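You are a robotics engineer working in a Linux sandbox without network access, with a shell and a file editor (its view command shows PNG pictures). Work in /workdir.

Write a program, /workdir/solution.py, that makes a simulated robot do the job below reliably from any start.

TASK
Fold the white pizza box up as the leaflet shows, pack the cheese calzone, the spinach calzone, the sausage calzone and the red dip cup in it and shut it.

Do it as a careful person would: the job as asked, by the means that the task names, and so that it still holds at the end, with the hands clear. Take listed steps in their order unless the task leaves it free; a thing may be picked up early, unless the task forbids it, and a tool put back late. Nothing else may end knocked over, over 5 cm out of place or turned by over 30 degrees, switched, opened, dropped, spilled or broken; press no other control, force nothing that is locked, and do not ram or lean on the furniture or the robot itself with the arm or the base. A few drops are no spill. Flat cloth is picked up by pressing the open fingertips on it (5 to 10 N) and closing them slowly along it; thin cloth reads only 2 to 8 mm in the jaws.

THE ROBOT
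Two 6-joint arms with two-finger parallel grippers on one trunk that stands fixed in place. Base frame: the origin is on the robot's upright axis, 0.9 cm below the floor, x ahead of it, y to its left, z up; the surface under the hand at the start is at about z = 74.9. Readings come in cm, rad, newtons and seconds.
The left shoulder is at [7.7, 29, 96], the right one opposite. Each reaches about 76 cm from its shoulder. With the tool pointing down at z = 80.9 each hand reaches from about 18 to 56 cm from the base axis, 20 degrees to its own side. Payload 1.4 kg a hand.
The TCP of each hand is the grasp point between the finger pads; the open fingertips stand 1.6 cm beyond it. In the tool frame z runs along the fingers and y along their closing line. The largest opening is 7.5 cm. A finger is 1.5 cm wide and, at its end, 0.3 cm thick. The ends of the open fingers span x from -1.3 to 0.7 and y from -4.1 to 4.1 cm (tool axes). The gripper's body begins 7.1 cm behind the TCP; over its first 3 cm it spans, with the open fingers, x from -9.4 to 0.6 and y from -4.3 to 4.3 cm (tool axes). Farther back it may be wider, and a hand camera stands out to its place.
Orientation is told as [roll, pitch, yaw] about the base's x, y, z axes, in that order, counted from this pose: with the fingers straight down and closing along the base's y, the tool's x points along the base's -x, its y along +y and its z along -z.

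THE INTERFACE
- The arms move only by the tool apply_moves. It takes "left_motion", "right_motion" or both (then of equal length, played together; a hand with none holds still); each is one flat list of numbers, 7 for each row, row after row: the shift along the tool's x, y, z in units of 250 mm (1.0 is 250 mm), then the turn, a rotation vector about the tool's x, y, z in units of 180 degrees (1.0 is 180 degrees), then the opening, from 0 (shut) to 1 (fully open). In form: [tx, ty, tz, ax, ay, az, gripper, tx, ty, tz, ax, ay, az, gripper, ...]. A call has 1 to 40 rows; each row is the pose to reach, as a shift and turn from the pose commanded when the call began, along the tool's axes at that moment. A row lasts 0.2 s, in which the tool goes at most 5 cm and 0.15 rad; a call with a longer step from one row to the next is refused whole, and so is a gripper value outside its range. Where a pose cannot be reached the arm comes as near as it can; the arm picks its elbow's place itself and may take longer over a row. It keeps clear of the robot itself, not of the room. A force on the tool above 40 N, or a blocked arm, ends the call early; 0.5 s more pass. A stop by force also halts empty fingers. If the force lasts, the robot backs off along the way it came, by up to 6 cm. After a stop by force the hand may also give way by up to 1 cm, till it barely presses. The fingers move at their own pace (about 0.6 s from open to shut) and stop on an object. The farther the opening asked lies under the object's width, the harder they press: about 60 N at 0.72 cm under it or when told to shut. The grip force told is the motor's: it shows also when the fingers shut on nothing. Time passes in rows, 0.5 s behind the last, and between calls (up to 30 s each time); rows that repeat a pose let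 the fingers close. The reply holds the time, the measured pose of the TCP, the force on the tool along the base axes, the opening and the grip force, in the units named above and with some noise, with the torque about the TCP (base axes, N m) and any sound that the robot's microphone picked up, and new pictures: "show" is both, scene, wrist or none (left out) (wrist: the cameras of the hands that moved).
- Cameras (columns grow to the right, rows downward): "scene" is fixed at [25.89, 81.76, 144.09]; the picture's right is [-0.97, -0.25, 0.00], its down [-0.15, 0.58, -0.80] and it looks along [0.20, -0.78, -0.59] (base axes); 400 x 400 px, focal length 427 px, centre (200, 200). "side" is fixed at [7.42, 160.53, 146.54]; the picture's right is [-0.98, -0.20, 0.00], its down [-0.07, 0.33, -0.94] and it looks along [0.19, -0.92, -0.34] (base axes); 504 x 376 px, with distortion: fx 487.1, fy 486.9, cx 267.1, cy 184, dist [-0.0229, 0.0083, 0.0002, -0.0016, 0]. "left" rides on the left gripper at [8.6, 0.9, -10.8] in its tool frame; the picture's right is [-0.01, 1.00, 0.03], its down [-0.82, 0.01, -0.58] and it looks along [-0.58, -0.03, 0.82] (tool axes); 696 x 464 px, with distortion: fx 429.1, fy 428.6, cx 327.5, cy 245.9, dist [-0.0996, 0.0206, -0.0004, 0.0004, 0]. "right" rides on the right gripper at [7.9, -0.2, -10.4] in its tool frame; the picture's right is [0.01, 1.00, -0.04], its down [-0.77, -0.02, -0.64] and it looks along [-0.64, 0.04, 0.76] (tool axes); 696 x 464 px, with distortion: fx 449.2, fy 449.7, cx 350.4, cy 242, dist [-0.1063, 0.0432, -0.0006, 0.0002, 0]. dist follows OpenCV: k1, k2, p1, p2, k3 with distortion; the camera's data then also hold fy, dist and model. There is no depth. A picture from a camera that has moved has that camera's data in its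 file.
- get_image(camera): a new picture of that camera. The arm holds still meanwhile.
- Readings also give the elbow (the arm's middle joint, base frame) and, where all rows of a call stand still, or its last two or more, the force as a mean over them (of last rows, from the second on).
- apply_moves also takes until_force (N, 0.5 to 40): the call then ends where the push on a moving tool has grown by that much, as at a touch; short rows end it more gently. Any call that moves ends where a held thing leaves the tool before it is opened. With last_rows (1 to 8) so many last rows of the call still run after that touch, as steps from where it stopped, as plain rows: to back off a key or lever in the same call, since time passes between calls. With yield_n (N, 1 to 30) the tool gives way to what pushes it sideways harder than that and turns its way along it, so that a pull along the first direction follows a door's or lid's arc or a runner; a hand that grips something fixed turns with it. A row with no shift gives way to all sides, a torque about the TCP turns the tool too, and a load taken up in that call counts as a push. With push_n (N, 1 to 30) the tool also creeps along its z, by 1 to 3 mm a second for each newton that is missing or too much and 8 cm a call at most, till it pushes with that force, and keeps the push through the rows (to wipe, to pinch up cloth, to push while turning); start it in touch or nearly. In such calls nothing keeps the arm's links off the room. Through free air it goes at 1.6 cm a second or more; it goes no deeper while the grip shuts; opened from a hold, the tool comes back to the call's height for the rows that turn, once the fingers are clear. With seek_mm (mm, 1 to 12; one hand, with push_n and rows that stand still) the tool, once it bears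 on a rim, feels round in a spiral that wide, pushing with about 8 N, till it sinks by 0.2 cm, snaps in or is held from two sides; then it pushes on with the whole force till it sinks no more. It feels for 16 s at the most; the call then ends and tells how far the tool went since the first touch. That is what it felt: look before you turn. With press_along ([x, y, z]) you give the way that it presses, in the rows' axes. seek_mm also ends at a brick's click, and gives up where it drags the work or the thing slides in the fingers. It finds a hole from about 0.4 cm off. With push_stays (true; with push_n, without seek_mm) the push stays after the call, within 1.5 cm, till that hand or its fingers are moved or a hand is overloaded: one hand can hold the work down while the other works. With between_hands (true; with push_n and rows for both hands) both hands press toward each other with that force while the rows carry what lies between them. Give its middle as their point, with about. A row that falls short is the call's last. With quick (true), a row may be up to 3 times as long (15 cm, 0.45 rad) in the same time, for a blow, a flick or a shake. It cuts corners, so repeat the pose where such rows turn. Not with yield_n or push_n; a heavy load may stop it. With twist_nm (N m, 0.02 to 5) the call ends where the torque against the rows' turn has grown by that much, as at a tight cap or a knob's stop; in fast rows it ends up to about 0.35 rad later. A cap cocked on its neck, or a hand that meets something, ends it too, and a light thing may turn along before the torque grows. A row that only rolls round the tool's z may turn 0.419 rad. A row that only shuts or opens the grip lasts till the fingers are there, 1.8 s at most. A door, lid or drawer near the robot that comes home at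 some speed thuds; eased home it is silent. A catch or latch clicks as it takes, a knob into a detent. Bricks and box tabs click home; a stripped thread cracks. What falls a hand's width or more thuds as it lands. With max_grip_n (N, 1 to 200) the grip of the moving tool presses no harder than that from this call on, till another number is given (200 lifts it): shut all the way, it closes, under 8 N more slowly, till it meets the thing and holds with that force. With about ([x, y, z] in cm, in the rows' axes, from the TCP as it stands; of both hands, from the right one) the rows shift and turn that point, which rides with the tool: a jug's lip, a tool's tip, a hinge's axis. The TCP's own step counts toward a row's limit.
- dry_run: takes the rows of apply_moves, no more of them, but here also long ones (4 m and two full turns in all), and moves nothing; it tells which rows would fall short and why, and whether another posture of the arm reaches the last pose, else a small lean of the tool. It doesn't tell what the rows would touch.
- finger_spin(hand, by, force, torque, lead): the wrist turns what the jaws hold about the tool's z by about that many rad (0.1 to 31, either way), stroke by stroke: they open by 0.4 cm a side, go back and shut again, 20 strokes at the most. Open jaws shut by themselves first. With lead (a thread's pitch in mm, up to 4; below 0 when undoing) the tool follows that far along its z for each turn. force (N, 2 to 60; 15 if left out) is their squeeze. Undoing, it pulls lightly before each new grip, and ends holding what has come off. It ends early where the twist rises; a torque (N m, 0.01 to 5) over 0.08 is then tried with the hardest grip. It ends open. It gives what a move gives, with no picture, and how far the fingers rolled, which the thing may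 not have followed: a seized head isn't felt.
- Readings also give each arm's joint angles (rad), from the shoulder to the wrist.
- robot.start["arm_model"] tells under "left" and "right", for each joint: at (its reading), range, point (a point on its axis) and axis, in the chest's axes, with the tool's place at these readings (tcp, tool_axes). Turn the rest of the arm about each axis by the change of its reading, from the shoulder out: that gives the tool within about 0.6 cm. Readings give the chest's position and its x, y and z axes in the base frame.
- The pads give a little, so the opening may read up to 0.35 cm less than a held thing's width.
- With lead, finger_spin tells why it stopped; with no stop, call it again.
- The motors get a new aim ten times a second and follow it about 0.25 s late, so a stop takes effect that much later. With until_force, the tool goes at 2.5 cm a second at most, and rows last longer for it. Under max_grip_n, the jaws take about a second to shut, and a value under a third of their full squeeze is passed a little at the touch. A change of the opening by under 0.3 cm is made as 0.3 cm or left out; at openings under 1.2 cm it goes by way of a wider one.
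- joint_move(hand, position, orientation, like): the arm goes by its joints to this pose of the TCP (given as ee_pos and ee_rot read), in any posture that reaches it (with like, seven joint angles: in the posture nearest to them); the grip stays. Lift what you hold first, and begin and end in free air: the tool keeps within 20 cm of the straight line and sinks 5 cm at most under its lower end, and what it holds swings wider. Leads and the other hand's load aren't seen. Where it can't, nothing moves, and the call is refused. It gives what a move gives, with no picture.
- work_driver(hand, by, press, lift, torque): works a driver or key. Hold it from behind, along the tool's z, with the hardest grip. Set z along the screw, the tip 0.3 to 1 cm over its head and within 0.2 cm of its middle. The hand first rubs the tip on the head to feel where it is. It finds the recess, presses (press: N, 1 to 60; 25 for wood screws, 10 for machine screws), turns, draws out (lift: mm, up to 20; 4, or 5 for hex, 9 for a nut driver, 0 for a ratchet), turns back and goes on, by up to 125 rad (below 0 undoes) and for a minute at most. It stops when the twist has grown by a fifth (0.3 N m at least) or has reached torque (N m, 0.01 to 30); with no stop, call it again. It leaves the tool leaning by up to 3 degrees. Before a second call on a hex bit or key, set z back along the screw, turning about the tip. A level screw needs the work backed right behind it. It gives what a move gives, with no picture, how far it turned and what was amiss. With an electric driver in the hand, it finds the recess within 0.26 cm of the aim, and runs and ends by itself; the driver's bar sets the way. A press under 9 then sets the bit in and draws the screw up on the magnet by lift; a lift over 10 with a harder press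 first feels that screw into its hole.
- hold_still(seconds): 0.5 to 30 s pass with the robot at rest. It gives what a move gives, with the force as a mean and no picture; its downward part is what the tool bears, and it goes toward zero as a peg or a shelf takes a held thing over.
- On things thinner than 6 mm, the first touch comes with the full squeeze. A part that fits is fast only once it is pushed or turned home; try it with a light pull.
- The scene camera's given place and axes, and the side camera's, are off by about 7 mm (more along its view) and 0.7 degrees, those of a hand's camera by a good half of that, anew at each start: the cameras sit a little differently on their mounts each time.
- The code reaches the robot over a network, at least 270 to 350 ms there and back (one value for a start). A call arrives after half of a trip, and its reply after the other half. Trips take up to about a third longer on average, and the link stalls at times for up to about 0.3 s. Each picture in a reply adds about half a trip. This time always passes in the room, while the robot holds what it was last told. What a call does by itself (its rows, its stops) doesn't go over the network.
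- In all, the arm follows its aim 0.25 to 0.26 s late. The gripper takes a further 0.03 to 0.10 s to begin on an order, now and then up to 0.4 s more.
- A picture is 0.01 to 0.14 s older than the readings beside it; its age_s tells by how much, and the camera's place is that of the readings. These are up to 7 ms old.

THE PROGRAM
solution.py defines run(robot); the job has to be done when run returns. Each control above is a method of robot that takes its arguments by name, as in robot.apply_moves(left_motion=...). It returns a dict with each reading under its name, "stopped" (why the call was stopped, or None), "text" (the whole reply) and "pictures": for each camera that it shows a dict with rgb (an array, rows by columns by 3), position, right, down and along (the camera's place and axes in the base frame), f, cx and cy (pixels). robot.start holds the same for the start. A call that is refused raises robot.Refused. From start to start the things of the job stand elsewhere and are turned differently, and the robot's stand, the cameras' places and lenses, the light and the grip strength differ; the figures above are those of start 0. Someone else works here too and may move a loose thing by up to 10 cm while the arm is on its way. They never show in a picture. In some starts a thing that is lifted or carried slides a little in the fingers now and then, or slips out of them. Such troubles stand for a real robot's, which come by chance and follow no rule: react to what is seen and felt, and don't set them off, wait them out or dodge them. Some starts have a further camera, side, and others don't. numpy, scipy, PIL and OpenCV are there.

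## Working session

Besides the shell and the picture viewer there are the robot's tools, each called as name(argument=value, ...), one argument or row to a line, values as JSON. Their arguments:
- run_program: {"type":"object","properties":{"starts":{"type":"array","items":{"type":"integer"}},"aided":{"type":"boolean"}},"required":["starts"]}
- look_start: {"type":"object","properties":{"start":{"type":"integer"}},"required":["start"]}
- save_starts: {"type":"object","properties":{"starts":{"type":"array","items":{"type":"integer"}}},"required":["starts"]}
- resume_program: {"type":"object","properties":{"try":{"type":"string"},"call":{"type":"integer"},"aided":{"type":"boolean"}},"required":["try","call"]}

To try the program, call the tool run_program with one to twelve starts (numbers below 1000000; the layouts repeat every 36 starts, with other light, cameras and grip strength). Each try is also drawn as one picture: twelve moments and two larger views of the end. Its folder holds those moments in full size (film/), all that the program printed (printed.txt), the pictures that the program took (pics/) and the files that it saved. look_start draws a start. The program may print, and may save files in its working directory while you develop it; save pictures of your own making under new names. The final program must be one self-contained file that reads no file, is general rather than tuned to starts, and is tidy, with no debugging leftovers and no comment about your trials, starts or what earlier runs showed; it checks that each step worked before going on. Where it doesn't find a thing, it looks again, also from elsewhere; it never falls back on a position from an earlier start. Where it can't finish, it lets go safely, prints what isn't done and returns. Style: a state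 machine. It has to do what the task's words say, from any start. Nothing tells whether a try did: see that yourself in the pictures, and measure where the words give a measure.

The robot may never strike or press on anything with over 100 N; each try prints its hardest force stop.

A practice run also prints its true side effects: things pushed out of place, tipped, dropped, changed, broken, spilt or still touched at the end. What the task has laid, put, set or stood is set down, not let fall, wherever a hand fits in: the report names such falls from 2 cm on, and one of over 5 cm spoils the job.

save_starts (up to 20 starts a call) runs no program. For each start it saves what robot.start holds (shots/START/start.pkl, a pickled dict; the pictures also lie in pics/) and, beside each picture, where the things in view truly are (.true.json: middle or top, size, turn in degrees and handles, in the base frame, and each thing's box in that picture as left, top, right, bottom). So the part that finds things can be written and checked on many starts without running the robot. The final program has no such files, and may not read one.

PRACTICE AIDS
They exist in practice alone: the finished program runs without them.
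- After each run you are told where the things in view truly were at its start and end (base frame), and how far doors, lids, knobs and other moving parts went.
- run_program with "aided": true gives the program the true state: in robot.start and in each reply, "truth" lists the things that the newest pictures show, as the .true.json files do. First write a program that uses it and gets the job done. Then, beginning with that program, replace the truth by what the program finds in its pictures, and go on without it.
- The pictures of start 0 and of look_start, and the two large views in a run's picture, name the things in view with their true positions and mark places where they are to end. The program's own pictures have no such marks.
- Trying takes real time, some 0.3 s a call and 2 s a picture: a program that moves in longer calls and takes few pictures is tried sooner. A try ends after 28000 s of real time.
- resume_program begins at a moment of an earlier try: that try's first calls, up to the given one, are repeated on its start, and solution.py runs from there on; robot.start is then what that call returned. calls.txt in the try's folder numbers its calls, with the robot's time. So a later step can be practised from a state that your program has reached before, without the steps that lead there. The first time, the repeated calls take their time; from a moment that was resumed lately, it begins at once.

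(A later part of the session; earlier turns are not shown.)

```bash
cd /workdir && cat dev/folds.py
```

```text
def middle(name):
    """Where the middle of a panel's free edge lies along its crease."""
    outline = PANELS[name][3]
    y = apply(inv(crease(name)), np.c_[outline, np.zeros(len(outline))])[:, 1]
    return (y.min() + y.max()) / 2 + (1.5 * np.sign(y.sum()) if "wing" in name else 0)


def touch_down(arm, T, spot):
    """Lowers a fingertip until it rests lightly on what lies under it at the pose T."""
    arm.line(above(T, -0.6), step=0.8)
    arm.bear(-4 * Z, spot, 2)
    arm.accept()


class Pinch(Step):
    """Lifts a flat panel: one finger holds its parent down by the crease, the other takes the edge, the hand rolls."""

    LEAN, PRESS, SQUEEZE = 3.3, 22, 13

    def __init__(self, cell, name):
        super().__init__(cell, name)
        self.depth, self.middle = depth_of(name) - CARD * (name == "inner"), middle(name)
        self.inside = 7.15 - self.depth
        places = (0, -2.5, 2.5) if name == "inner" else (0, -3, 3, -6, 6) if "side" in name else (0, -4, 4)

        def poses(*key):
            return ([self.pose(key, 7.5, -self.inside, -self.LEAN, z)[0] for z in (7, CARD / 2)]
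                    + [self.pose(key, self.depth, 0, roll)[0] for roll in (key[3] / 2, key[3])])

        def mark(x):
            return lambda fore, flip, u, roll: apply(self.C, (x, u + self.middle, 0))

        self.ways = Ways(itertools.product(range(-40, 41, 10), (1, -1), places, (46, 36)),
                         lambda fore, flip, u, roll: 0.01 * abs(fore) + 0.015 * abs(u) + 0.015 * (46 - roll),
                         poses, (7.5, 7.5, 6, 6), family(name))
        self.ways.resting(mark(-1.2), lambda inland: 9 * (inland < 1))
        self.ways.resting(mark(self.depth), lambda inland: 0.35 * (np.abs(inland) < 1.6))

    def pose(self, key, width, x, roll, z=CARD / 2):
        T, spot = leaning(key[0], key[1], roll, (x, key[2] + self.middle, z), -width / 2 - 0.1)
        return self.C @ T, spot

    def work(self, arm, key, plan):
        cell, opening = self.cell, self.depth + 0.93
        self.approach(arm, plan.work.poses[0], 7.5)
        T, spot = self.pose(key, 7.5, -self.inside, -self.LEAN)
        T, out = cell.B @ T, self.H[:3, 0]
        arm.line(above(T, 2))
        arm.settle(0.2)
        arm.line([above(T, 1), T, above(T, -0.25)], step=0.8)
        arm.bear(-5 * Z, spot * (1, -0.1, 1), 2)
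        inward = max(0, 1.15 - (7.5 - opening) / 2)
        arm.send([shift(*-out * inward * t) @ arm.cmd for t in np.linspace(0, 1, 6)],
                 np.linspace(7.5, opening, 7)[1:], loose=True)
        arm.bear(-self.PRESS * Z, spot * (1, 0.5, 1))
        arm.jaws(0, 6, loose=True, max_grip_n=self.SQUEEZE)
        if arm.width > self.depth - 0.8:
            spot, start, rolls = self.pose(key, arm.width, 0, 0)[1], arm.pose(), np.linspace(0, key[3], 14)
            arm.through([hinge(apply(start, spot), -self.H[:3, 1], roll * DEG) @ start for roll in rolls],
                        -self.PRESS * Z, [spot] * len(rolls))
        arm.jaws(min(arm.width + 0.35, 7.5), loose=True, max_grip_n=200)
        arm.accept()
        arm.line([arm.pose()] * 2 + [above(arm.pose(), 1.2)], loose=True)
        arm.line([above(arm.pose(), 3), cell.B @ plan.work.poses[0]], width=7.5, loose=True, show="wrist")
        cell.box.loosen(0.5, 1)
        self.review()

    def review(self, shots=None):
        if self.name == "inner":
            self.cell.box.doubt["rim"] = 4
        self.cell.measure(self.name, 0, 35, shots)


class Fold(Step):
    """A step in which a finger pushes a panel round its crease."""

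    def swing(self, arm, start, end, pose, push, lead=20, steer=False):
        """Follows pose(angle) = (pose, fingertip, opening), each stretch from where the hand has truly got to."""
        B, H, grid = self.cell.B, self.H, np.arange(start, end + 8)
        track = np.array([apply(inv(self.C) @ T, spot) * (1, 0, 1) for T, spot, _ in map(pose, grid)])
        angle, extra, bias = start, 0.0, np.zeros(3)
        for _ in range(30):
            to, force = min(angle + lead, end + 4), push(angle + 5)
            poses, spots, widths = zip(*map(pose, np.linspace(angle, to, 4)[1:]))
            arm.through([shift(*H[:3, :3] @ bias) @ B @ T for T in poses], force + extra * unit(force), spots, widths, hold=0)
            tip = spots[-1] * (1, arm.width / max(widths[-1], 0.1), 1)
            off = track - apply(inv(H) @ arm.pose(), tip) * (1, 0, 1)
            k = np.linalg.norm(off, axis=1).argmin()
            angle, bias = grid[k], steer * np.clip(0.9 * bias + 0.5 * off[k], -0.8, 0.8)
            extra = max(0, extra + np.clip((to - angle - 6) / 8, -1, 1.5))
            if angle >= end - 5 or extra >= 8:
                break
        return angle

    def across(self, angle):
        """The direction in which a panel at this angle moves on."""
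        return (self.H @ bent(angle))[:3, 2]

    def finish(self, arm):
        """Judges the work by the working hand's last picture and by two more, and lets the blank go."""
        cell, shots = self.cell, self.cell.fresh
        cell.park(arm)
        cell.box.loosen(0.5, 1.5)
        self.review([cell.snap("scene"), cell.snap(arm.other.name)] + shots)
        arm.other.rise(7)
        cell.box.loosen(0.2, 0.5)


class Sweep(Fold):
    """Bends a lifted panel so far over, with the outer finger of the open hand, that it springs back to upright."""

    def __init__(self, cell, name, top):
        super().__init__(cell, name)
        self.top, self.start, self.depth, self.middle = top, cell.ang[name], depth_of(name), middle(name)
        rolls = [(-20, -20), (-10, -10), (-3, -5)] + [(-3, 15), (-10, 0)] * (top < 155)

        def poses(*key):
            return [above(self.pose(key, angle, out)[0], z) for angle, out, z in
                    ((self.start, 1.2, 6), (self.start, 1.2, 0), (90, 0, 0), (top, 0, 0), (80, 3.5, 6))]

        self.ways = Ways([(*key, *roll) for key in itertools.product(range(-40, 41, 10), (1, -1), (0, -3, 3, -6, 6))
                          for roll in rolls],
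                         lambda fore, flip, u, roll, _: 0.005 * abs(fore) + 0.02 * abs(u) + 0.1 * (roll > -5),
                         poses, 7.5, family(name))
        self.helps = holds(18, 22, 26, 30, 34) if PANELS[name][0] == "lid" else holds(-8, -4, 0, 4, 8)

    def mismatch(self, key, places):
        return 0.04 * np.abs(apply(inv(self.C), places)[:, 1] - self.middle - key[2])

    def pose(self, key, angle, out=0.0, under=1.7):
        """The finger bears on the panel's edge with its pad or, when the panel leans away, on its face with its tip."""
        roll = np.interp(angle, (30, 100), key[3:])
        if angle < 90 + roll:
            p = apply(bent(angle), (self.depth, 0, -CARD / 2))
            p = p - bent(roll)[:3, 2] * min(under, p[2])
        else:
            p = apply(bent(angle), (self.depth - under, 0, -CARD / 2 - 0.15 * np.sin((angle - 90 - roll) * DEG)))
        T, spot = leaning(key[0], key[1], roll, p + (out, key[2] + self.middle, 0), 3.75)
        return self.C @ T, spot, 7.5

    def work(self, arm, key, plan):
        cell = self.cell
        self.approach(arm, plan.work.poses[0], 7.5)
        start, out = cell.ang[self.name], self.H[:3, 0]
        height = self.depth * np.sin(start * DEG)
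        under = height if height < 2.6 else 1.9
        T, spot, _ = self.pose(key, start, 1.2, under)
        T = cell.B @ T
        on_table = height < 2.6 and cell.inland(apply(T, spot)) > 1
        if not on_table:
            under = min(1.9, height - 0.45)
            T = cell.B @ self.pose(key, start, 1.2, under)[0]

        def pose(angle):
            return self.pose(key, angle, 0, np.interp(angle, (90, 125), (under, 1.9)))

        arm.line(above(T, under + 2))
        arm.settle(0.5)
        if on_table:
            touch_down(arm, T, spot)
        else:
            arm.line(T, step=0.8)
            arm.settle(0.2)
        arm.line(cell.B @ pose(start)[0], 0.4, push=-5 * out - on_table * Z, spot=spot)
        self.swing(arm, start, self.top, pose,
                   lambda a: self.across(a) * np.interp(a, (0, 70, 110, 170), (1.5, 4, 7, 11)) - out * np.interp(a, (20, 70), (4, 0)))
        arm.accept()
        arm.line([shift(*1.5 * out + 4 * Z) @ arm.pose(), cell.B @ plan.work.poses[-1]], 1, show="wrist", loose=True)
        self.finish(arm)

    def review(self, shots=None):
        """A side that is bent far over bends its ears backward."""
        ears = family(self.name)[1:]
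        self.cell.box.doubt.update(dict.fromkeys(ears, 12.0))
        super().review(shots)
        if ears:
            self.cell.choose([dict.fromkeys(ears, angle) for angle in (0, -12, -24, -36, -48)], shots)


def overhang(R, way):
    """How far the shut fingers stand out in this level direction beyond their tip."""
    S = moved(frame(R), finger_spheres(0))
    up, ahead = S[:, 2] - S[:, 2].min(), S[:, :3] @ way + S[:, 3]
    return ahead[up < 4].max() - ahead[up < 0.4].max()


def touching(T, block, away):
    """The tool pose, moved away until its shut fingers just touch the block."""
    s = np.arange(-0.5, 7, 0.05)
    hit = np.nonzero(Blocks([block]).gap(moved(T, finger_spheres(0)) + s[:, None, None] * np.r_[away, 0]) < 0)[0]
    return shift(*away * (s[hit[-1]] if len(hit) else 0)) @ T


class Ear(Fold):
    """Bends an ear of a raised side in with the shut fingers."""

    def __init__(self, cell, name, top):
        super().__init__(cell, name)
        self.top, self.start, self.angles, self.side = top, cell.ang[name], dict(cell.ang), PANELS[name][0]
        self.depth, self.middle = depth_of(name), middle(name)
        face = {a: (self.C @ bent(a))[:3, 2] for a in (self.start, 0, 50, 100, top)}
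        self.tips = [apply(self.C @ bent(a), (self.depth - 1.7, self.middle, -out)) + z * Z for a, out, z in
                     ((self.start, 2.5, 5), (self.start, 2.5, -1), (45, 0.5, -1), (90, 0.5, 0), (top, 0.5, 0), (70, 0.5, 5))]

        def cost(*key):
            R = STANCES[key]
            return 0.004 * key[0] + 0.2 * overhang(R, face[top]) + 0.03 * sum(overhang(R, face[a]) for a in (0, 50, 100))

        def poses(*key):
            back = face[self.start] * overhang(STANCES[key], face[self.start])
            return [placed(STANCES[key], tip - back * (k < 2)) for k, tip in enumerate(self.tips)]

        self.ways = Ways([key for key, R in STANCES.items() if overhang(R, face[top]) < 1.5 and overhang(R, face[0]) < 2.2],
                         cost, poses, 0, family(self.side))
        self.helps = holds(-8, 0, 8, 18, 26)

    def mismatch(self, key, places):
        return 9 * (np.linalg.norm(places[:, :2] - self.tips[4][:2], axis=1) < 7)

    def pose(self, key, angle, out=0.0):
        P = self.C @ bent(angle)
        tip = apply(P, (self.depth - np.interp(angle, (40, 100), (1.3, 1.9)), self.middle, 0))
        away = unit(P[:3, 2] * (-1, -1, 0))
        T = touching(placed(STANCES[key], tip - np.interp(angle, (40, 100), (1.4, 0.5)) * Z),
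                     box_blocks(np.eye(4), {**self.angles, self.name: angle})[self.name], away)
        return shift(*away * out) @ T, TIP, 0

    def work(self, arm, key, plan):
        cell, up = self.cell, shift(*5 * self.C[:3, 1] * np.sign(self.C[2, 1]))
        self.approach(arm, up @ self.pose(key, self.start, 1.3)[0], 0)
        start = cell.measure(self.name, self.start - 30, self.start + 20)
        first = self.pose(key, start, 1.5)[0]
        arm.line([cell.B @ up @ first, cell.B @ first], step=1)
        arm.settle(0.2)
        self.swing(arm, start - 10, self.top, lambda a: self.pose(key, a),
                   lambda a: self.across(a) * 0.007 * max(a, 20), 28)
        back = [cell.B @ self.pose(key, a)[0] for a in np.linspace(self.top, 0.55 * self.top - 15, 7)]
        arm.accept()
        arm.line(back)
        arm.rise(6, show="wrist")
        self.finish(arm)

    def review(self, shots=None):
        self.cell.box.doubt[self.side] = 4
        super().review(shots)


class Roll(Fold):
    """Raises the front wall, rolls the inner wall over the front ears and presses its tabs home.

    The hand's path is told by the inner wall's slope, the sum of the three creases' angles.
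    """

    HEEL = np.array([-9.0, 0, -7.1])
    LATCHED = {"front": 89.5, "rim": 86.0, "inner": 94.0}
    STATION = (40.5, 9, 177)

    def __init__(self, cell):
        super().__init__(cell, "front")
        front, bend = cell.ang["front"], cell.ang["rim"] + cell.ang["inner"]
        self.start = front + bend
        self.fronts = (front, front + 8, max(front + 10, 76))
        self.slopes = np.add(self.fronts, (bend, max(bend + 15, 35), max(bend + 15, 50)))
        self.level = max(self.slopes[-1], 172)

        def poses(*key):
            return ([above(self.carried(key, a, out)[0], z) for a, out, z in ((self.start, 1.5, 5), (self.start, 1.5, 0), (120, 0, 0))]
                    + [self.rolled(key, a)[0] for a in (180, 268)] + [self.heeled(key, 31)])

        self.ways = Ways([(fore * s, s, u * s) for fore in range(-30, 11, 10) for s in (1, -1) for u in (3.5, 5)],
                         lambda fore, flip, u: 0.005 * abs(fore) + 0.02 * abs(u), poses, (0, 0, 0, 5, 5, 2), PANELS)
        self.ways.resting(lambda fore, flip, u: apply(self.C, (12.5, u, 0)), lambda inland: 9 * (inland < 1.5))
        self.helps = holds(1, 4)

    def mismatch(self, key, places):
        return 0.02 * np.abs(places[:, 0])

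    def straddled(self, key, slope, front, reach, lean, gap=None, out=0.0):
        """One finger is this far along the inner wall; the other is shut on it, or backs the front wall at a gap."""
        rim = np.interp(slope, (20, 60, 200, 270), (0, 12, 14, 70))
        P = bent(front) @ shift(5.31, 0, 0) @ bent(rim) @ shift(0.68, 0, 0) @ bent(slope - front - rim)
        p = apply(P, (reach, 0, -0.3))
        if slope < 95 - lean:
            edge, along = apply(P, (5.27, 0, -0.3)), bent(95 - lean)[:3, 0]
            p = edge - along * min(5.27 - reach, edge[2] / along[2])
        width = 0 if gap is None else np.clip((5.31 * np.cos(front * DEG) + gap - p[0]) / np.cos(lean * DEG), 1.3, 7.5)
        T, spot = leaning(key[0], key[1], -lean, p + (out, key[2], 0), -width / 2 - 0.1)
        return self.C @ T, spot, width

    def carried(self, key, a, out=0.0):
        return self.straddled(key, a, np.interp(a, self.slopes, self.fronts), np.interp(a, (100, 150), (3.4, 3.7)),
                              np.interp(a, (90, 175), (35, 26)), np.interp(a, (110, 150), (0, 1.2)) if a > 110 else None, out)

    def rolled(self, key, a):
        return self.straddled(key, a, np.interp(a, (180, 230), (77, 86)), np.interp(a, (235, 260), (3.6, 3.3)),
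                              np.interp(a, (180, 200, 240), (30, 17, 0)), 0.1)

    def heeled(self, key, tilt):
        return self.C @ leaning(tilt * key[1], key[1], 0, (-0.34, key[2], 2.6))[0]

    def work(self, arm, key, plan):
        cell = self.cell
        self.approach(arm, plan.work.poses[0], self.carried(key, self.start)[2])
        self.get_under(arm, key)
        cell.clicks = 0
        if self.raise_wall(arm, key):
            cell.ang["front"] = 48
            if self.roll_over(arm, key):
                self.press_home(arm)
        arm.bear((0, 0, 0))
        arm.jaws(max(arm.width, 5), loose=True, max_grip_n=200)
        arm.rise(8, show="wrist")
        self.finish(arm)

    def get_under(self, arm, key):
        """Brings the fingertip under the inner wall, along the table if its edge is low."""
        cell, out = self.cell, self.H[:3, 0]
        T, spot, _ = self.carried(key, self.start)
        height, T = apply(T, spot)[2], cell.B @ T
        if height > 1:
            arm.line(shift(*1.8 * out if self.start < 110 else -1.5 * self.across(self.start)) @ T)
            arm.settle(0.3)
            arm.line(T)
            return
        T = shift(*1.5 * out - height * Z) @ T
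        arm.line(above(T, 2))
        arm.settle(0.5)
        touch_down(arm, T, spot)
        high = lowest(moved(arm.pose(), finger_spheres(arm.width))) + 0.12 - cell.table
        arm.offset = arm.offset @ shift(0, 0, 0.6 * np.clip(high, -0.7, 0.7))
        arm.nudge(-1.7 * out, 0.4, push=-5 * out - Z, spot=spot)

    def raise_wall(self, arm, key):
        """Lifts the inner wall, and with it the front wall, and lays it level; tells whether that worked."""
        def push(a):
            here, there = (apply(self.cell.B @ T, spot) for T, spot, _ in (self.carried(key, a), self.carried(key, a + 8)))
            return unit(there - here) * np.interp(a, (150, 178), (3, 7)) - self.H[:3, 0] * np.interp(a, (20, 90), (3.5, 0))

        return self.swing(arm, self.start, self.level, lambda a: self.carried(key, a), push, steer=True) > 150

    def roll_over(self, arm, key):
        """Draws the outer finger up to the front wall and rolls the inner wall down; tells whether the jaws hold both."""
        B = self.cell.B
        rows = np.linspace((self.level, 76, 3.7, 26, 1.2), (self.level + 4, 77, 3.6, 30, 0.1), 6)
        poses, spots, widths = zip(*(self.straddled(key, *row) for row in rows))
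        arm.through([B @ T for T in poses], -7 * Z, spots, widths)
        if self.swing(arm, self.level, 258, lambda a: self.rolled(key, a),
                      lambda a: -Z * np.interp(a, (215, 250), (9, 4)), steer=True) < 235:
            return False
        arm.accept()
        arm.line([B @ self.heeled(key, key[0] * key[1])] * 3, width=1.25, loose=True)
        arm.line([B @ self.heeled(key, t) for t in np.linspace(key[0] * key[1], 29, 8)], turn=0.07, loose=True)
        arm.jaws(0, 6, loose=True, max_grip_n=6)
        return arm.width > 0.55

    def press_home(self, arm):
        """Holds the double wall between the jaws and rubs its top down with the heel of the hand."""
        along = self.H[:3, 1]
        arm.bear(-24 * Z, self.HEEL)
        for k, way in enumerate((2, -2, -2, 2, 2, -2)):
            if k == 4 and self.cell.clicks >= 2:
                break
            arm.nudge(way * along, 0.3, push=5 * way * along - 24 * Z, spot=self.HEEL, loose=True)

    def review(self, shots=None):
        cell = self.cell
        held = {"side+": 89.0, "side-": 89.0, "front ear+": 90.0, "front ear-": 90.0}
        latched = {**self.LATCHED, **held}
        guesses = [{"front": front, "rim": 0.15 * bend, "inner": 0.85 * bend}
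                   for front in (3, 18, 33, 48) if front > cell.ang["front"] - 12 for bend in (15, 35, 55, 75, 100)]
        if cell.choose([latched] + guesses * (cell.clicks < 2), shots) is latched:
            cell.ang.update(latched)
            cell.box.doubt.update(dict.fromkeys(latched, 0.0))
```

```bash
cd /workdir && cat dev/arm.py dev/lid.py
```

```text
class Fault(Exception):
    """A step did not go as planned."""


class Arm:
    """Moves one arm. Poses are true ones; the motors' friction and the reading's error are allowed for."""

    DEAD = np.array([0.0055, 0.0055, 0.0035, 0.018, 0.017, 0.013])
    SAG = np.array([0, 0.004, 0.0025, 0.001, 0, 0])
    STIFF = np.array([80.0, 80, 80, 15, 10, 10])

    def __init__(self, cell, name):
        self.cell, self.name = cell, name
        self.chain = Chain(name, cell.robot.start["arm_model"][name])
        self.err = Errors(self.chain)
        self.offset = np.eye(4)
        self.trim = np.zeros((2, 6))
        self.burden = np.zeros((0, 4))
        self.update(cell.robot.start)
        self.grip = self.width / 7.5
        self.restart()

    def restart(self):
        self.cmd, self.goal = self.read.copy(), self.q.copy()
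        self.way, self.load = np.zeros(6), np.zeros(6)

    def resync(self):
        """In free air, commands the present pose outright, as it is not sure where a failed move left the command."""
        T = self.read
        self.cell.call("joint_move", hand=self.name, position=T[:3, 3].tolist(), orientation=rpy_of(T).tolist(),
                       like=self.chain.reading(self.q).tolist())
        self.restart()
        self.cmd = T

    def resume(self):
        """A stop cancels the commands of both arms; one that was pressing takes its push up again."""
        before, self.cmd = self.cmd, self.read.copy()
        if self.load.any():
            self.send([between(self.cmd, before, 0.5), before])

    def accept(self):
        """Takes the place where the arm has got to as its goal."""
        self.goal = self.q.copy()

    def update(self, reply):
        if self.name + "_ee_pos" in reply:
            self.read = pose_of(reply[self.name + "_ee_pos"], reply[self.name + "_ee_rot"])
            self.q = self.chain.ik(self.read)[0]
            self.width = reply[self.name + "_grip_width"]
            self.squeeze = reply[self.name + "_gripper_force"]
            self.force = np.array(reply[self.name + "_contact_force"])

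    @property
    def other(self):
        return self.cell.arms["left" if self.name == "right" else "right"]

    def pose(self):
        return self.err.true(self.read) @ self.offset

    def reading(self, T):
        """What is read when the tool truly stands at T."""
        return self.err.read(T @ inv(self.offset))

    def solve(self, readings):
        """Joint angles for poses as they are read."""
        Q, room = self.chain.ik(readings)
        if room.min() < min(self.chain.ik(self.read)[1], 0) - 0.06:
            raise Fault(f"{self.name} arm: the pose is out of its range")
        return np.clip(Q, self.chain.low + 0.02, self.chain.high - 0.02)

    def spheres(self):
        return arm_spheres(self.chain, self.chain.ik(self.pose())[0], self.width)

    def aims(self, Q, push=(0, 0, 0), spot=TIP):
        """Poses to command for these joint angles, so that the tool's spot pushes with that force."""
        out, before = [], self.load
        for k, q in enumerate(Q):
            way = np.clip(self.way + (q - self.goal) / 0.003, -1, 1)
            full = np.r_[push, cross(self.chain.fk(q)[:3, :3] @ spot, push)]
            load = before + (full - before) * min(1, (k + 1) / min(len(Q), 3))
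            # The motors take up their friction over several rows, or the force read jumps.
            n = int(np.abs(way - self.way)[:3].max() / (0.6 if np.linalg.norm(push) > 10 else 1.1)) + 1
            for t in np.arange(1, n + 1) / n:
                p, w, f = (a + t * (b - a) for a, b in ((self.goal, q), (self.way, way), (self.load, load)))
                J = self.chain.jacobian(p)
                friction = w * (self.DEAD + 0.00055 * np.abs(J[2])) + ((1 - w) * self.trim[0] + (1 + w) * self.trim[1]) / 2
                out.append(self.chain.fk(p + friction - self.SAG + J.T @ f / 100 / self.STIFF))
            self.goal, self.way, self.load = q, way, load
        return out

    def join(self, aims):
        """Fills in aims where a step would be too long for one row."""
        out = []
        for A, B in zip([self.cmd] + aims, aims):
            d, a = apart(A, B)
            n = int(max(d / 4.8, a / 0.145)) + 1
            out += [between(A, B, (i + 1) / n) for i in range(n)]
        return out

    def send(self, aims, width=None, hold=1, loose=False, **options):
        """Plays the aims. The opening goes to width (cm), or through a list of widths."""
        aims = self.join(aims + [aims[-1] if aims else self.cmd] * hold)
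        grips = np.atleast_1d(self.grip if width is None else np.divide(width, 7.5))
        grips = np.interp(np.arange(len(aims)), np.linspace(0, max(len(aims) - hold - 1, 1), len(grips)), grips)
        show = options.pop("show", "none")
        for k in range(0, len(aims), 40):
            rows = []
            for T, self.grip in zip(aims[k:k + 40], grips[k:]):
                D = inv(self.cmd) @ T
                rows += [*(D[:3, 3] / 25), *(rotvec(D[:3, :3]) / np.pi), self.grip]
            reply = self.cell.call("apply_moves", **{self.name + "_motion": [float(v) for v in rows]},
                                   show=show if k + 40 >= len(aims) else "none", **options)
            passed, self.cmd = [self.cmd] + aims[k:], T
            if reply["stopped"]:
                self.other.resume()
                if loose and "held thing left" in reply["stopped"]:
                    self.cmd = self.read.copy()
                    done = min(k + int(re.search(r"row (\d+)", reply["stopped"])[1]), len(aims) - 1)
                    return self.send(aims[done:], grips[done:] * 7.5, 0, loose, show=show, **options)
                self.restart()
                raise Fault(f"{self.name} arm: {reply['stopped']}")
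            short = re.search(r"out of reach.*row (\d+): (.*?); short by ([\d.]+)", reply["text"])
            if short:
                A, B = passed[int(short[1]) - 1:][:2]
                self.cmd = between(B, A, min(1, float(short[3]) / (apart(A, B)[0] + 1e-6)))
                self.accept()
                raise Fault(f"{self.name} arm: {short[2]}")
        return reply

    def line(self, poses, step=1.5, turn=0.1, push=(0, 0, 0), spot=TIP, **options):
        """Straight lines through the poses."""
        path, A = [], self.chain.fk(self.goal)
        for T in np.reshape(poses, (-1, 4, 4)):
            B = self.reading(T)
            d, a = apart(A, B)
            n = int(max(d / step, a / turn) - 1e-6) + 1
            path += [between(A, B, (i + 1) / n) for i in range(n)]
            A = B
        return self.send(self.aims(self.solve(np.array(path)), push, spot), **options)

    def through(self, poses, push, spots, widths=None, **options):
        """Goes on from where it has got to through close poses, each with its own spot and opening."""
        self.accept()
        aims, openings = [], [self.grip * 7.5]
        for k, (T, spot) in enumerate(zip(poses, spots)):
            more = self.aims([self.solve(self.reading(T))], push, spot)
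            aims += more
            openings += openings[-1:] * (len(more) - 1) + [widths[k] if widths else openings[-1]]
        return self.send(aims, openings[1:], loose=True, **options)

    def nudge(self, way, step=1.5, **options):
        """A straight move from where the hand has got to."""
        self.accept()
        return self.line(shift(*way) @ self.pose(), step, **options)

    def bear(self, push, spot=TIP, rows=3, **options):
        """Pushes, where the hand has got to, with this force."""
        self.accept()
        return self.send(self.aims([self.goal] * rows, push, spot), loose=True, **options)

    def rise(self, height, aside=(0, 0, 0), **options):
        """Ends any push and lifts the hand, toward the shoulder as far as its reach demands."""
        self.accept()
        T = self.pose()
        home = unit((self.chain.base - T[:3, 3]) * (1, 1, 0))
        ends = [shift(*(height * Z + aside + back * home)) @ T for back in (0, 1, 2, -1, 4, -3)]
        end = max(ends, key=lambda E: min(self.chain.ik(self.reading(E))[1], 0))
        return self.line([T] * (1 + self.load.any()) + [end], loose=True, **options)

    def jaws(self, width, rows=3, **options):
        return self.send([], width, rows, **options)

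    def adapt(self, rate):
        """Learns each joint's friction, in the way that it last went, from how far it stayed short."""
        short = np.clip(self.goal - self.q, -0.02, 0.02) * (np.abs(self.way) > 0.9)
        self.trim[(self.way > 0).astype(int), range(6)] += rate * short

    def settle(self, within=0.15, tries=3):
        """In free air, takes out what the arm has stayed short of its goal."""
        for _ in range(tries):
            d, a = apart(self.read, self.chain.fk(self.goal))
            if d < within and a < 0.015:
                break
            self.adapt(0.9)
            short = self.goal - self.q
            self.way = np.where(np.abs(short) > 0.003, np.sign(short), self.way)
            self.send(self.aims([self.goal]))

    def go(self, T, width=None, **options):
        """Goes to a pose through free air."""
        end = self.solve(self.reading(T))
        gap = self.cell.gauge(self, max(self.width, width or 0))
        self.trim *= 0.5
        Q = [q for a, b in self.route(self.goal, end, gap) for q in self.steps(a, b, 3.4, 0.115)]
        return self.send(self.aims(Q), width, **options)

    def steps(self, a, b, step, turn):
        T = self.chain.fk(np.linspace(a, b, 5))
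        d, w = np.max([apart(A, B) for A, B in zip(T, T[1:])], 0) * 4
        return np.linspace(a, b, int(max(d / step, w / turn)) + 2)[1:]

    def route(self, start, end, gap):
        """Legs in joint space that keep clear of everything; the ends may lie closer than the rest."""
        ends = [(self.chain.fk(q), min(gap(q) - 0.3, 2.5)) for q in (start, end)]

        def clear(a, b):
            Q = self.steps(a, b, 1.5, 0.08)
            P = self.chain.fk(Q)[:, :3, 3]
            need = np.min([g + 0.2 * np.linalg.norm(P - T[:3, 3], axis=1) for T, g in ends], 0)
            return (gap(Q) > np.minimum(need, 2.5)).all()

        def raised(q, T):
            ways = [T @ shift(0, 0, -back) for back in (0, 4)]
            Q, room = self.chain.ik(np.array([shift(0, 0, up) @ A for up in (5, 10) for A in ways]))
            return [p for p in Q[room > 0.05] if clear(q, p)]

        if clear(start, end):
            return [(start, end)]
        trees = [[[q]] + [[q, p] for p in raised(q, T)] for q, (T, _) in zip((start, end), ends)]
        for a in trees[0]:
            for b in trees[1]:
                if clear(a[-1], b[-1]):
                    return list(zip(a + b[::-1], (a + b[::-1])[1:]))
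        rng = np.random.default_rng(0)
        for k in range(1500):
            target = np.clip(start + (end - start) * rng.random() + rng.normal(0, 0.6, 6),
                             self.chain.low + 0.1, self.chain.high - 0.1)
            joined = []
            for tree in trees[::1 if k % 2 else -1]:
                near = min(tree, key=lambda p: np.linalg.norm(p[-1] - target))
                if not joined:
                    target = near[-1] + (target - near[-1]) * min(1, 0.7 / np.linalg.norm(target - near[-1]))
                if self.chain.ik(self.chain.fk(target))[1] < 0.05 or not clear(near[-1], target):
                    break
                tree.append(near + [target])
                joined.append(tree)
            if len(joined) == 2:
                nodes, legs = trees[0][-1] + trees[1][-1][-2::-1], []
                while len(nodes) > 1:
                    far = next(j for j in range(len(nodes) - 1, 0, -1) if j == 1 or clear(nodes[0], nodes[j]))
                    legs.append((nodes[0], nodes[far]))
                    nodes = nodes[far:]
                return legs
        raise Fault(f"{self.name} arm: no free way")
class LidStep(Step):
    """Work on the lid, while the other hand holds the box by its front wall."""

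    STATION = (40, 7, 178)

    def __init__(self, cell):
        super().__init__(cell, "back")
        self.helps = Ways(itertools.product(range(-40, 41, 10), (1, -1)), lambda fore, flip: 0.005 * abs(fore),
                          self.helping, 4, PANELS)

    def helping(self, fore, flip):
        return [above(gripping(self.cell, "front", fore, flip, 0), z) for z in (0, 6)]

    def hold(self, choice):
        arm = choice.arm
        self.approach(arm, choice.poses[-1], 4)
        arm.line(self.cell.B @ choice.poses[-2], step=1)
        arm.settle(0.3)
        arm.jaws(0, 6, max_grip_n=20)
        if not 0.4 < arm.width < 1.8:
            raise Fault("the front wall is not between the fingers")
        self.cell.box.loosen(0.4, 1.5)


class LiftLid(LidStep):
    """Lifts the lid and the back wall by a wing, so that they stay high enough for a hand to get under them."""

    def __init__(self, cell):
        super().__init__(cell)
        self.ways = Ways(itertools.product((1, -1), (29, 26), (1, -1), (-20, 0), (0, 10, 20)),
                         lambda wing, y, flip, first, last: 0.02 * (29 - y) + 0.005 * (first - last + 40),
                         lambda *key: [above(self.pose(key, 0), 5)] + [self.pose(key, a) for a in (0, 22, 50)], 3.5, PANELS)

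    def pose(self, key, angle):
        name = "wing+" if key[0] > 0 else "wing-"
        place = apply(unfold({"back": angle, name: 92})[name], (12.1 * key[0], key[1], 0))
        lean = np.interp(angle, (0, 50), key[3:])
        return aim(place, (0, np.tan(lean * DEG), -1), (0, key[2], 0), np.array([0, 0, 0.8]))

    def work(self, arm, key, plan):
        cell = self.cell
        self.approach(arm, above(self.pose(key, lid_slope(cell)), 5), 3.5)
        start = lid_slope(cell)
        arm.line(cell.B @ self.pose(key, start), step=1)
        arm.settle(0.3)
        arm.jaws(0, 6, max_grip_n=8)
        if arm.width < 0.08:
            raise Fault("the wing is not between the fingers")
        for a, b in ((start, 50), (50, 30)):
            arm.line([cell.B @ self.pose(key, x) for x in np.linspace(a, b, 10)[1:]], step=2.5, loose=True)
        arm.jaws(3.5, max_grip_n=200)
        arm.rise(0, -6 * arm.pose()[:3, 2], show="wrist")
        self.review()
        arm.other.jaws(4, max_grip_n=200)
        arm.other.rise(6)

    def review(self, shots=None):
        self.cell.box.doubt["lid"] = 4
        self.cell.measure("back", 0, 35, shots)


def lid_slope(cell):
    return max(cell.ang["back"] + 0.75 * cell.ang["lid"], 0)


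class ShutLid(LidStep):
    """Swings the lid over with shut fingers, tucks its flap in with the other hand and presses it home."""

    SHUT = {"back": 88.0, "lid": 90.0}

    def __init__(self, cell):
        super().__init__(cell)
        self.start = start = float(np.clip(lid_slope(cell), 15, 45))

        def poses(*key):
            return [above(self.pose(key, a, out), z) for a, out, z in
                    ((start, 4, 5), (start, 4, 0), (60, 0, 0), (100, 0, 0), (140, 0, 0), (183, 0, 0))]

        self.ways = Ways(itertools.product(range(-30, 31, 10), (1, -1), (-4, 0, 4), (13, 11.5, 10)),
                         lambda fore, flip, u, reach: 0.004 * abs(fore) + 0.02 * abs(u) + 0.03 * (13 - reach),
                         poses, 0, PANELS)

    def helping(self, fore, flip):
        return [self.tucking(fore, flip, out) for out in (-0.2, 4)] + super().helping(fore, flip)

    def tucking(self, fore, flip, out):
        return crease("front") @ leaning(fore, flip, -40, (out, 0, 6.4))[0]

    def pose(self, key, angle, out=0.0):
        lean, back = np.interp(angle, (100, 180), (40, 15)), min(0.66 * angle, 90)
        P, reach = bent(back) @ shift(5.3, 0, 0) @ bent(angle - back), np.interp(angle, (70, 110), (15.8, key[3]))
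        p = apply(P, (reach, 0, -0.3))
        if angle < 95 - lean:
            edge, along = apply(P, (20.3, 0, -0.3)), bent(95 - lean)[:3, 0]
            p = edge - along * min(20.3 - reach, edge[2] / along[2] - 1)
        return self.C @ leaning(key[0], key[1], -lean, p + (out, key[2], 0))[0]

    def follow(self, arm, key, start, end, **options):
        angles = np.linspace(start, end, int(abs(end - start) / 5) + 2)[1:]
        arm.line([self.cell.B @ self.pose(key, a) for a in angles], **{"step": 2.5, **options})

    def work(self, arm, key, plan):
        cell, helper = self.cell, arm.other
        tucked, ready = plan.help.poses[:2]
        self.approach(arm, plan.work.poses[0], 0)
        arm.line([cell.B @ self.pose(key, self.start, out) for out in (4, 0)])
        self.follow(arm, key, self.start, 135)
        helper.jaws(4, max_grip_n=200)
        helper.line([above(helper.pose(), 3), shift(*3 * Z - 7 * cell.B[:3, 1]) @ helper.pose()])
        helper.line(cell.B @ ready, width=0)
        helper.settle(0.3)
        self.follow(arm, key, 135, 167)
        cell.ang.update(back=90, lid=75)
        arm.bear(-3 * Z, rows=2)
        helper.line(cell.B @ tucked, step=0.5)
        self.follow(arm, key, 170, 174, step=0.4, push=-3 * Z)
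        helper.line(cell.B @ ready)
        for angle in (177, 180, 183):
            arm.accept()
            self.follow(arm, key, angle - 3, angle, step=0.4, push=-4 * Z)
        arm.bear(-15 * Z)
        down = apply(inv(cell.B) @ arm.pose(), TIP)[2] < 6.4
        arm.accept()
        self.follow(arm, key, 180, 140)
        cell.ang.update(self.SHUT if down else {"back": 84, "lid": 62})

    def review(self, shots=None):
        guesses = [(0, 0), (20, 0), (35, 5), (50, 15), (65, 30), (80, 45), (84, 62), (88, 76)]
        self.cell.choose([self.SHUT] + [dict(zip(self.SHUT, guess)) for guess in guesses], shots)
```

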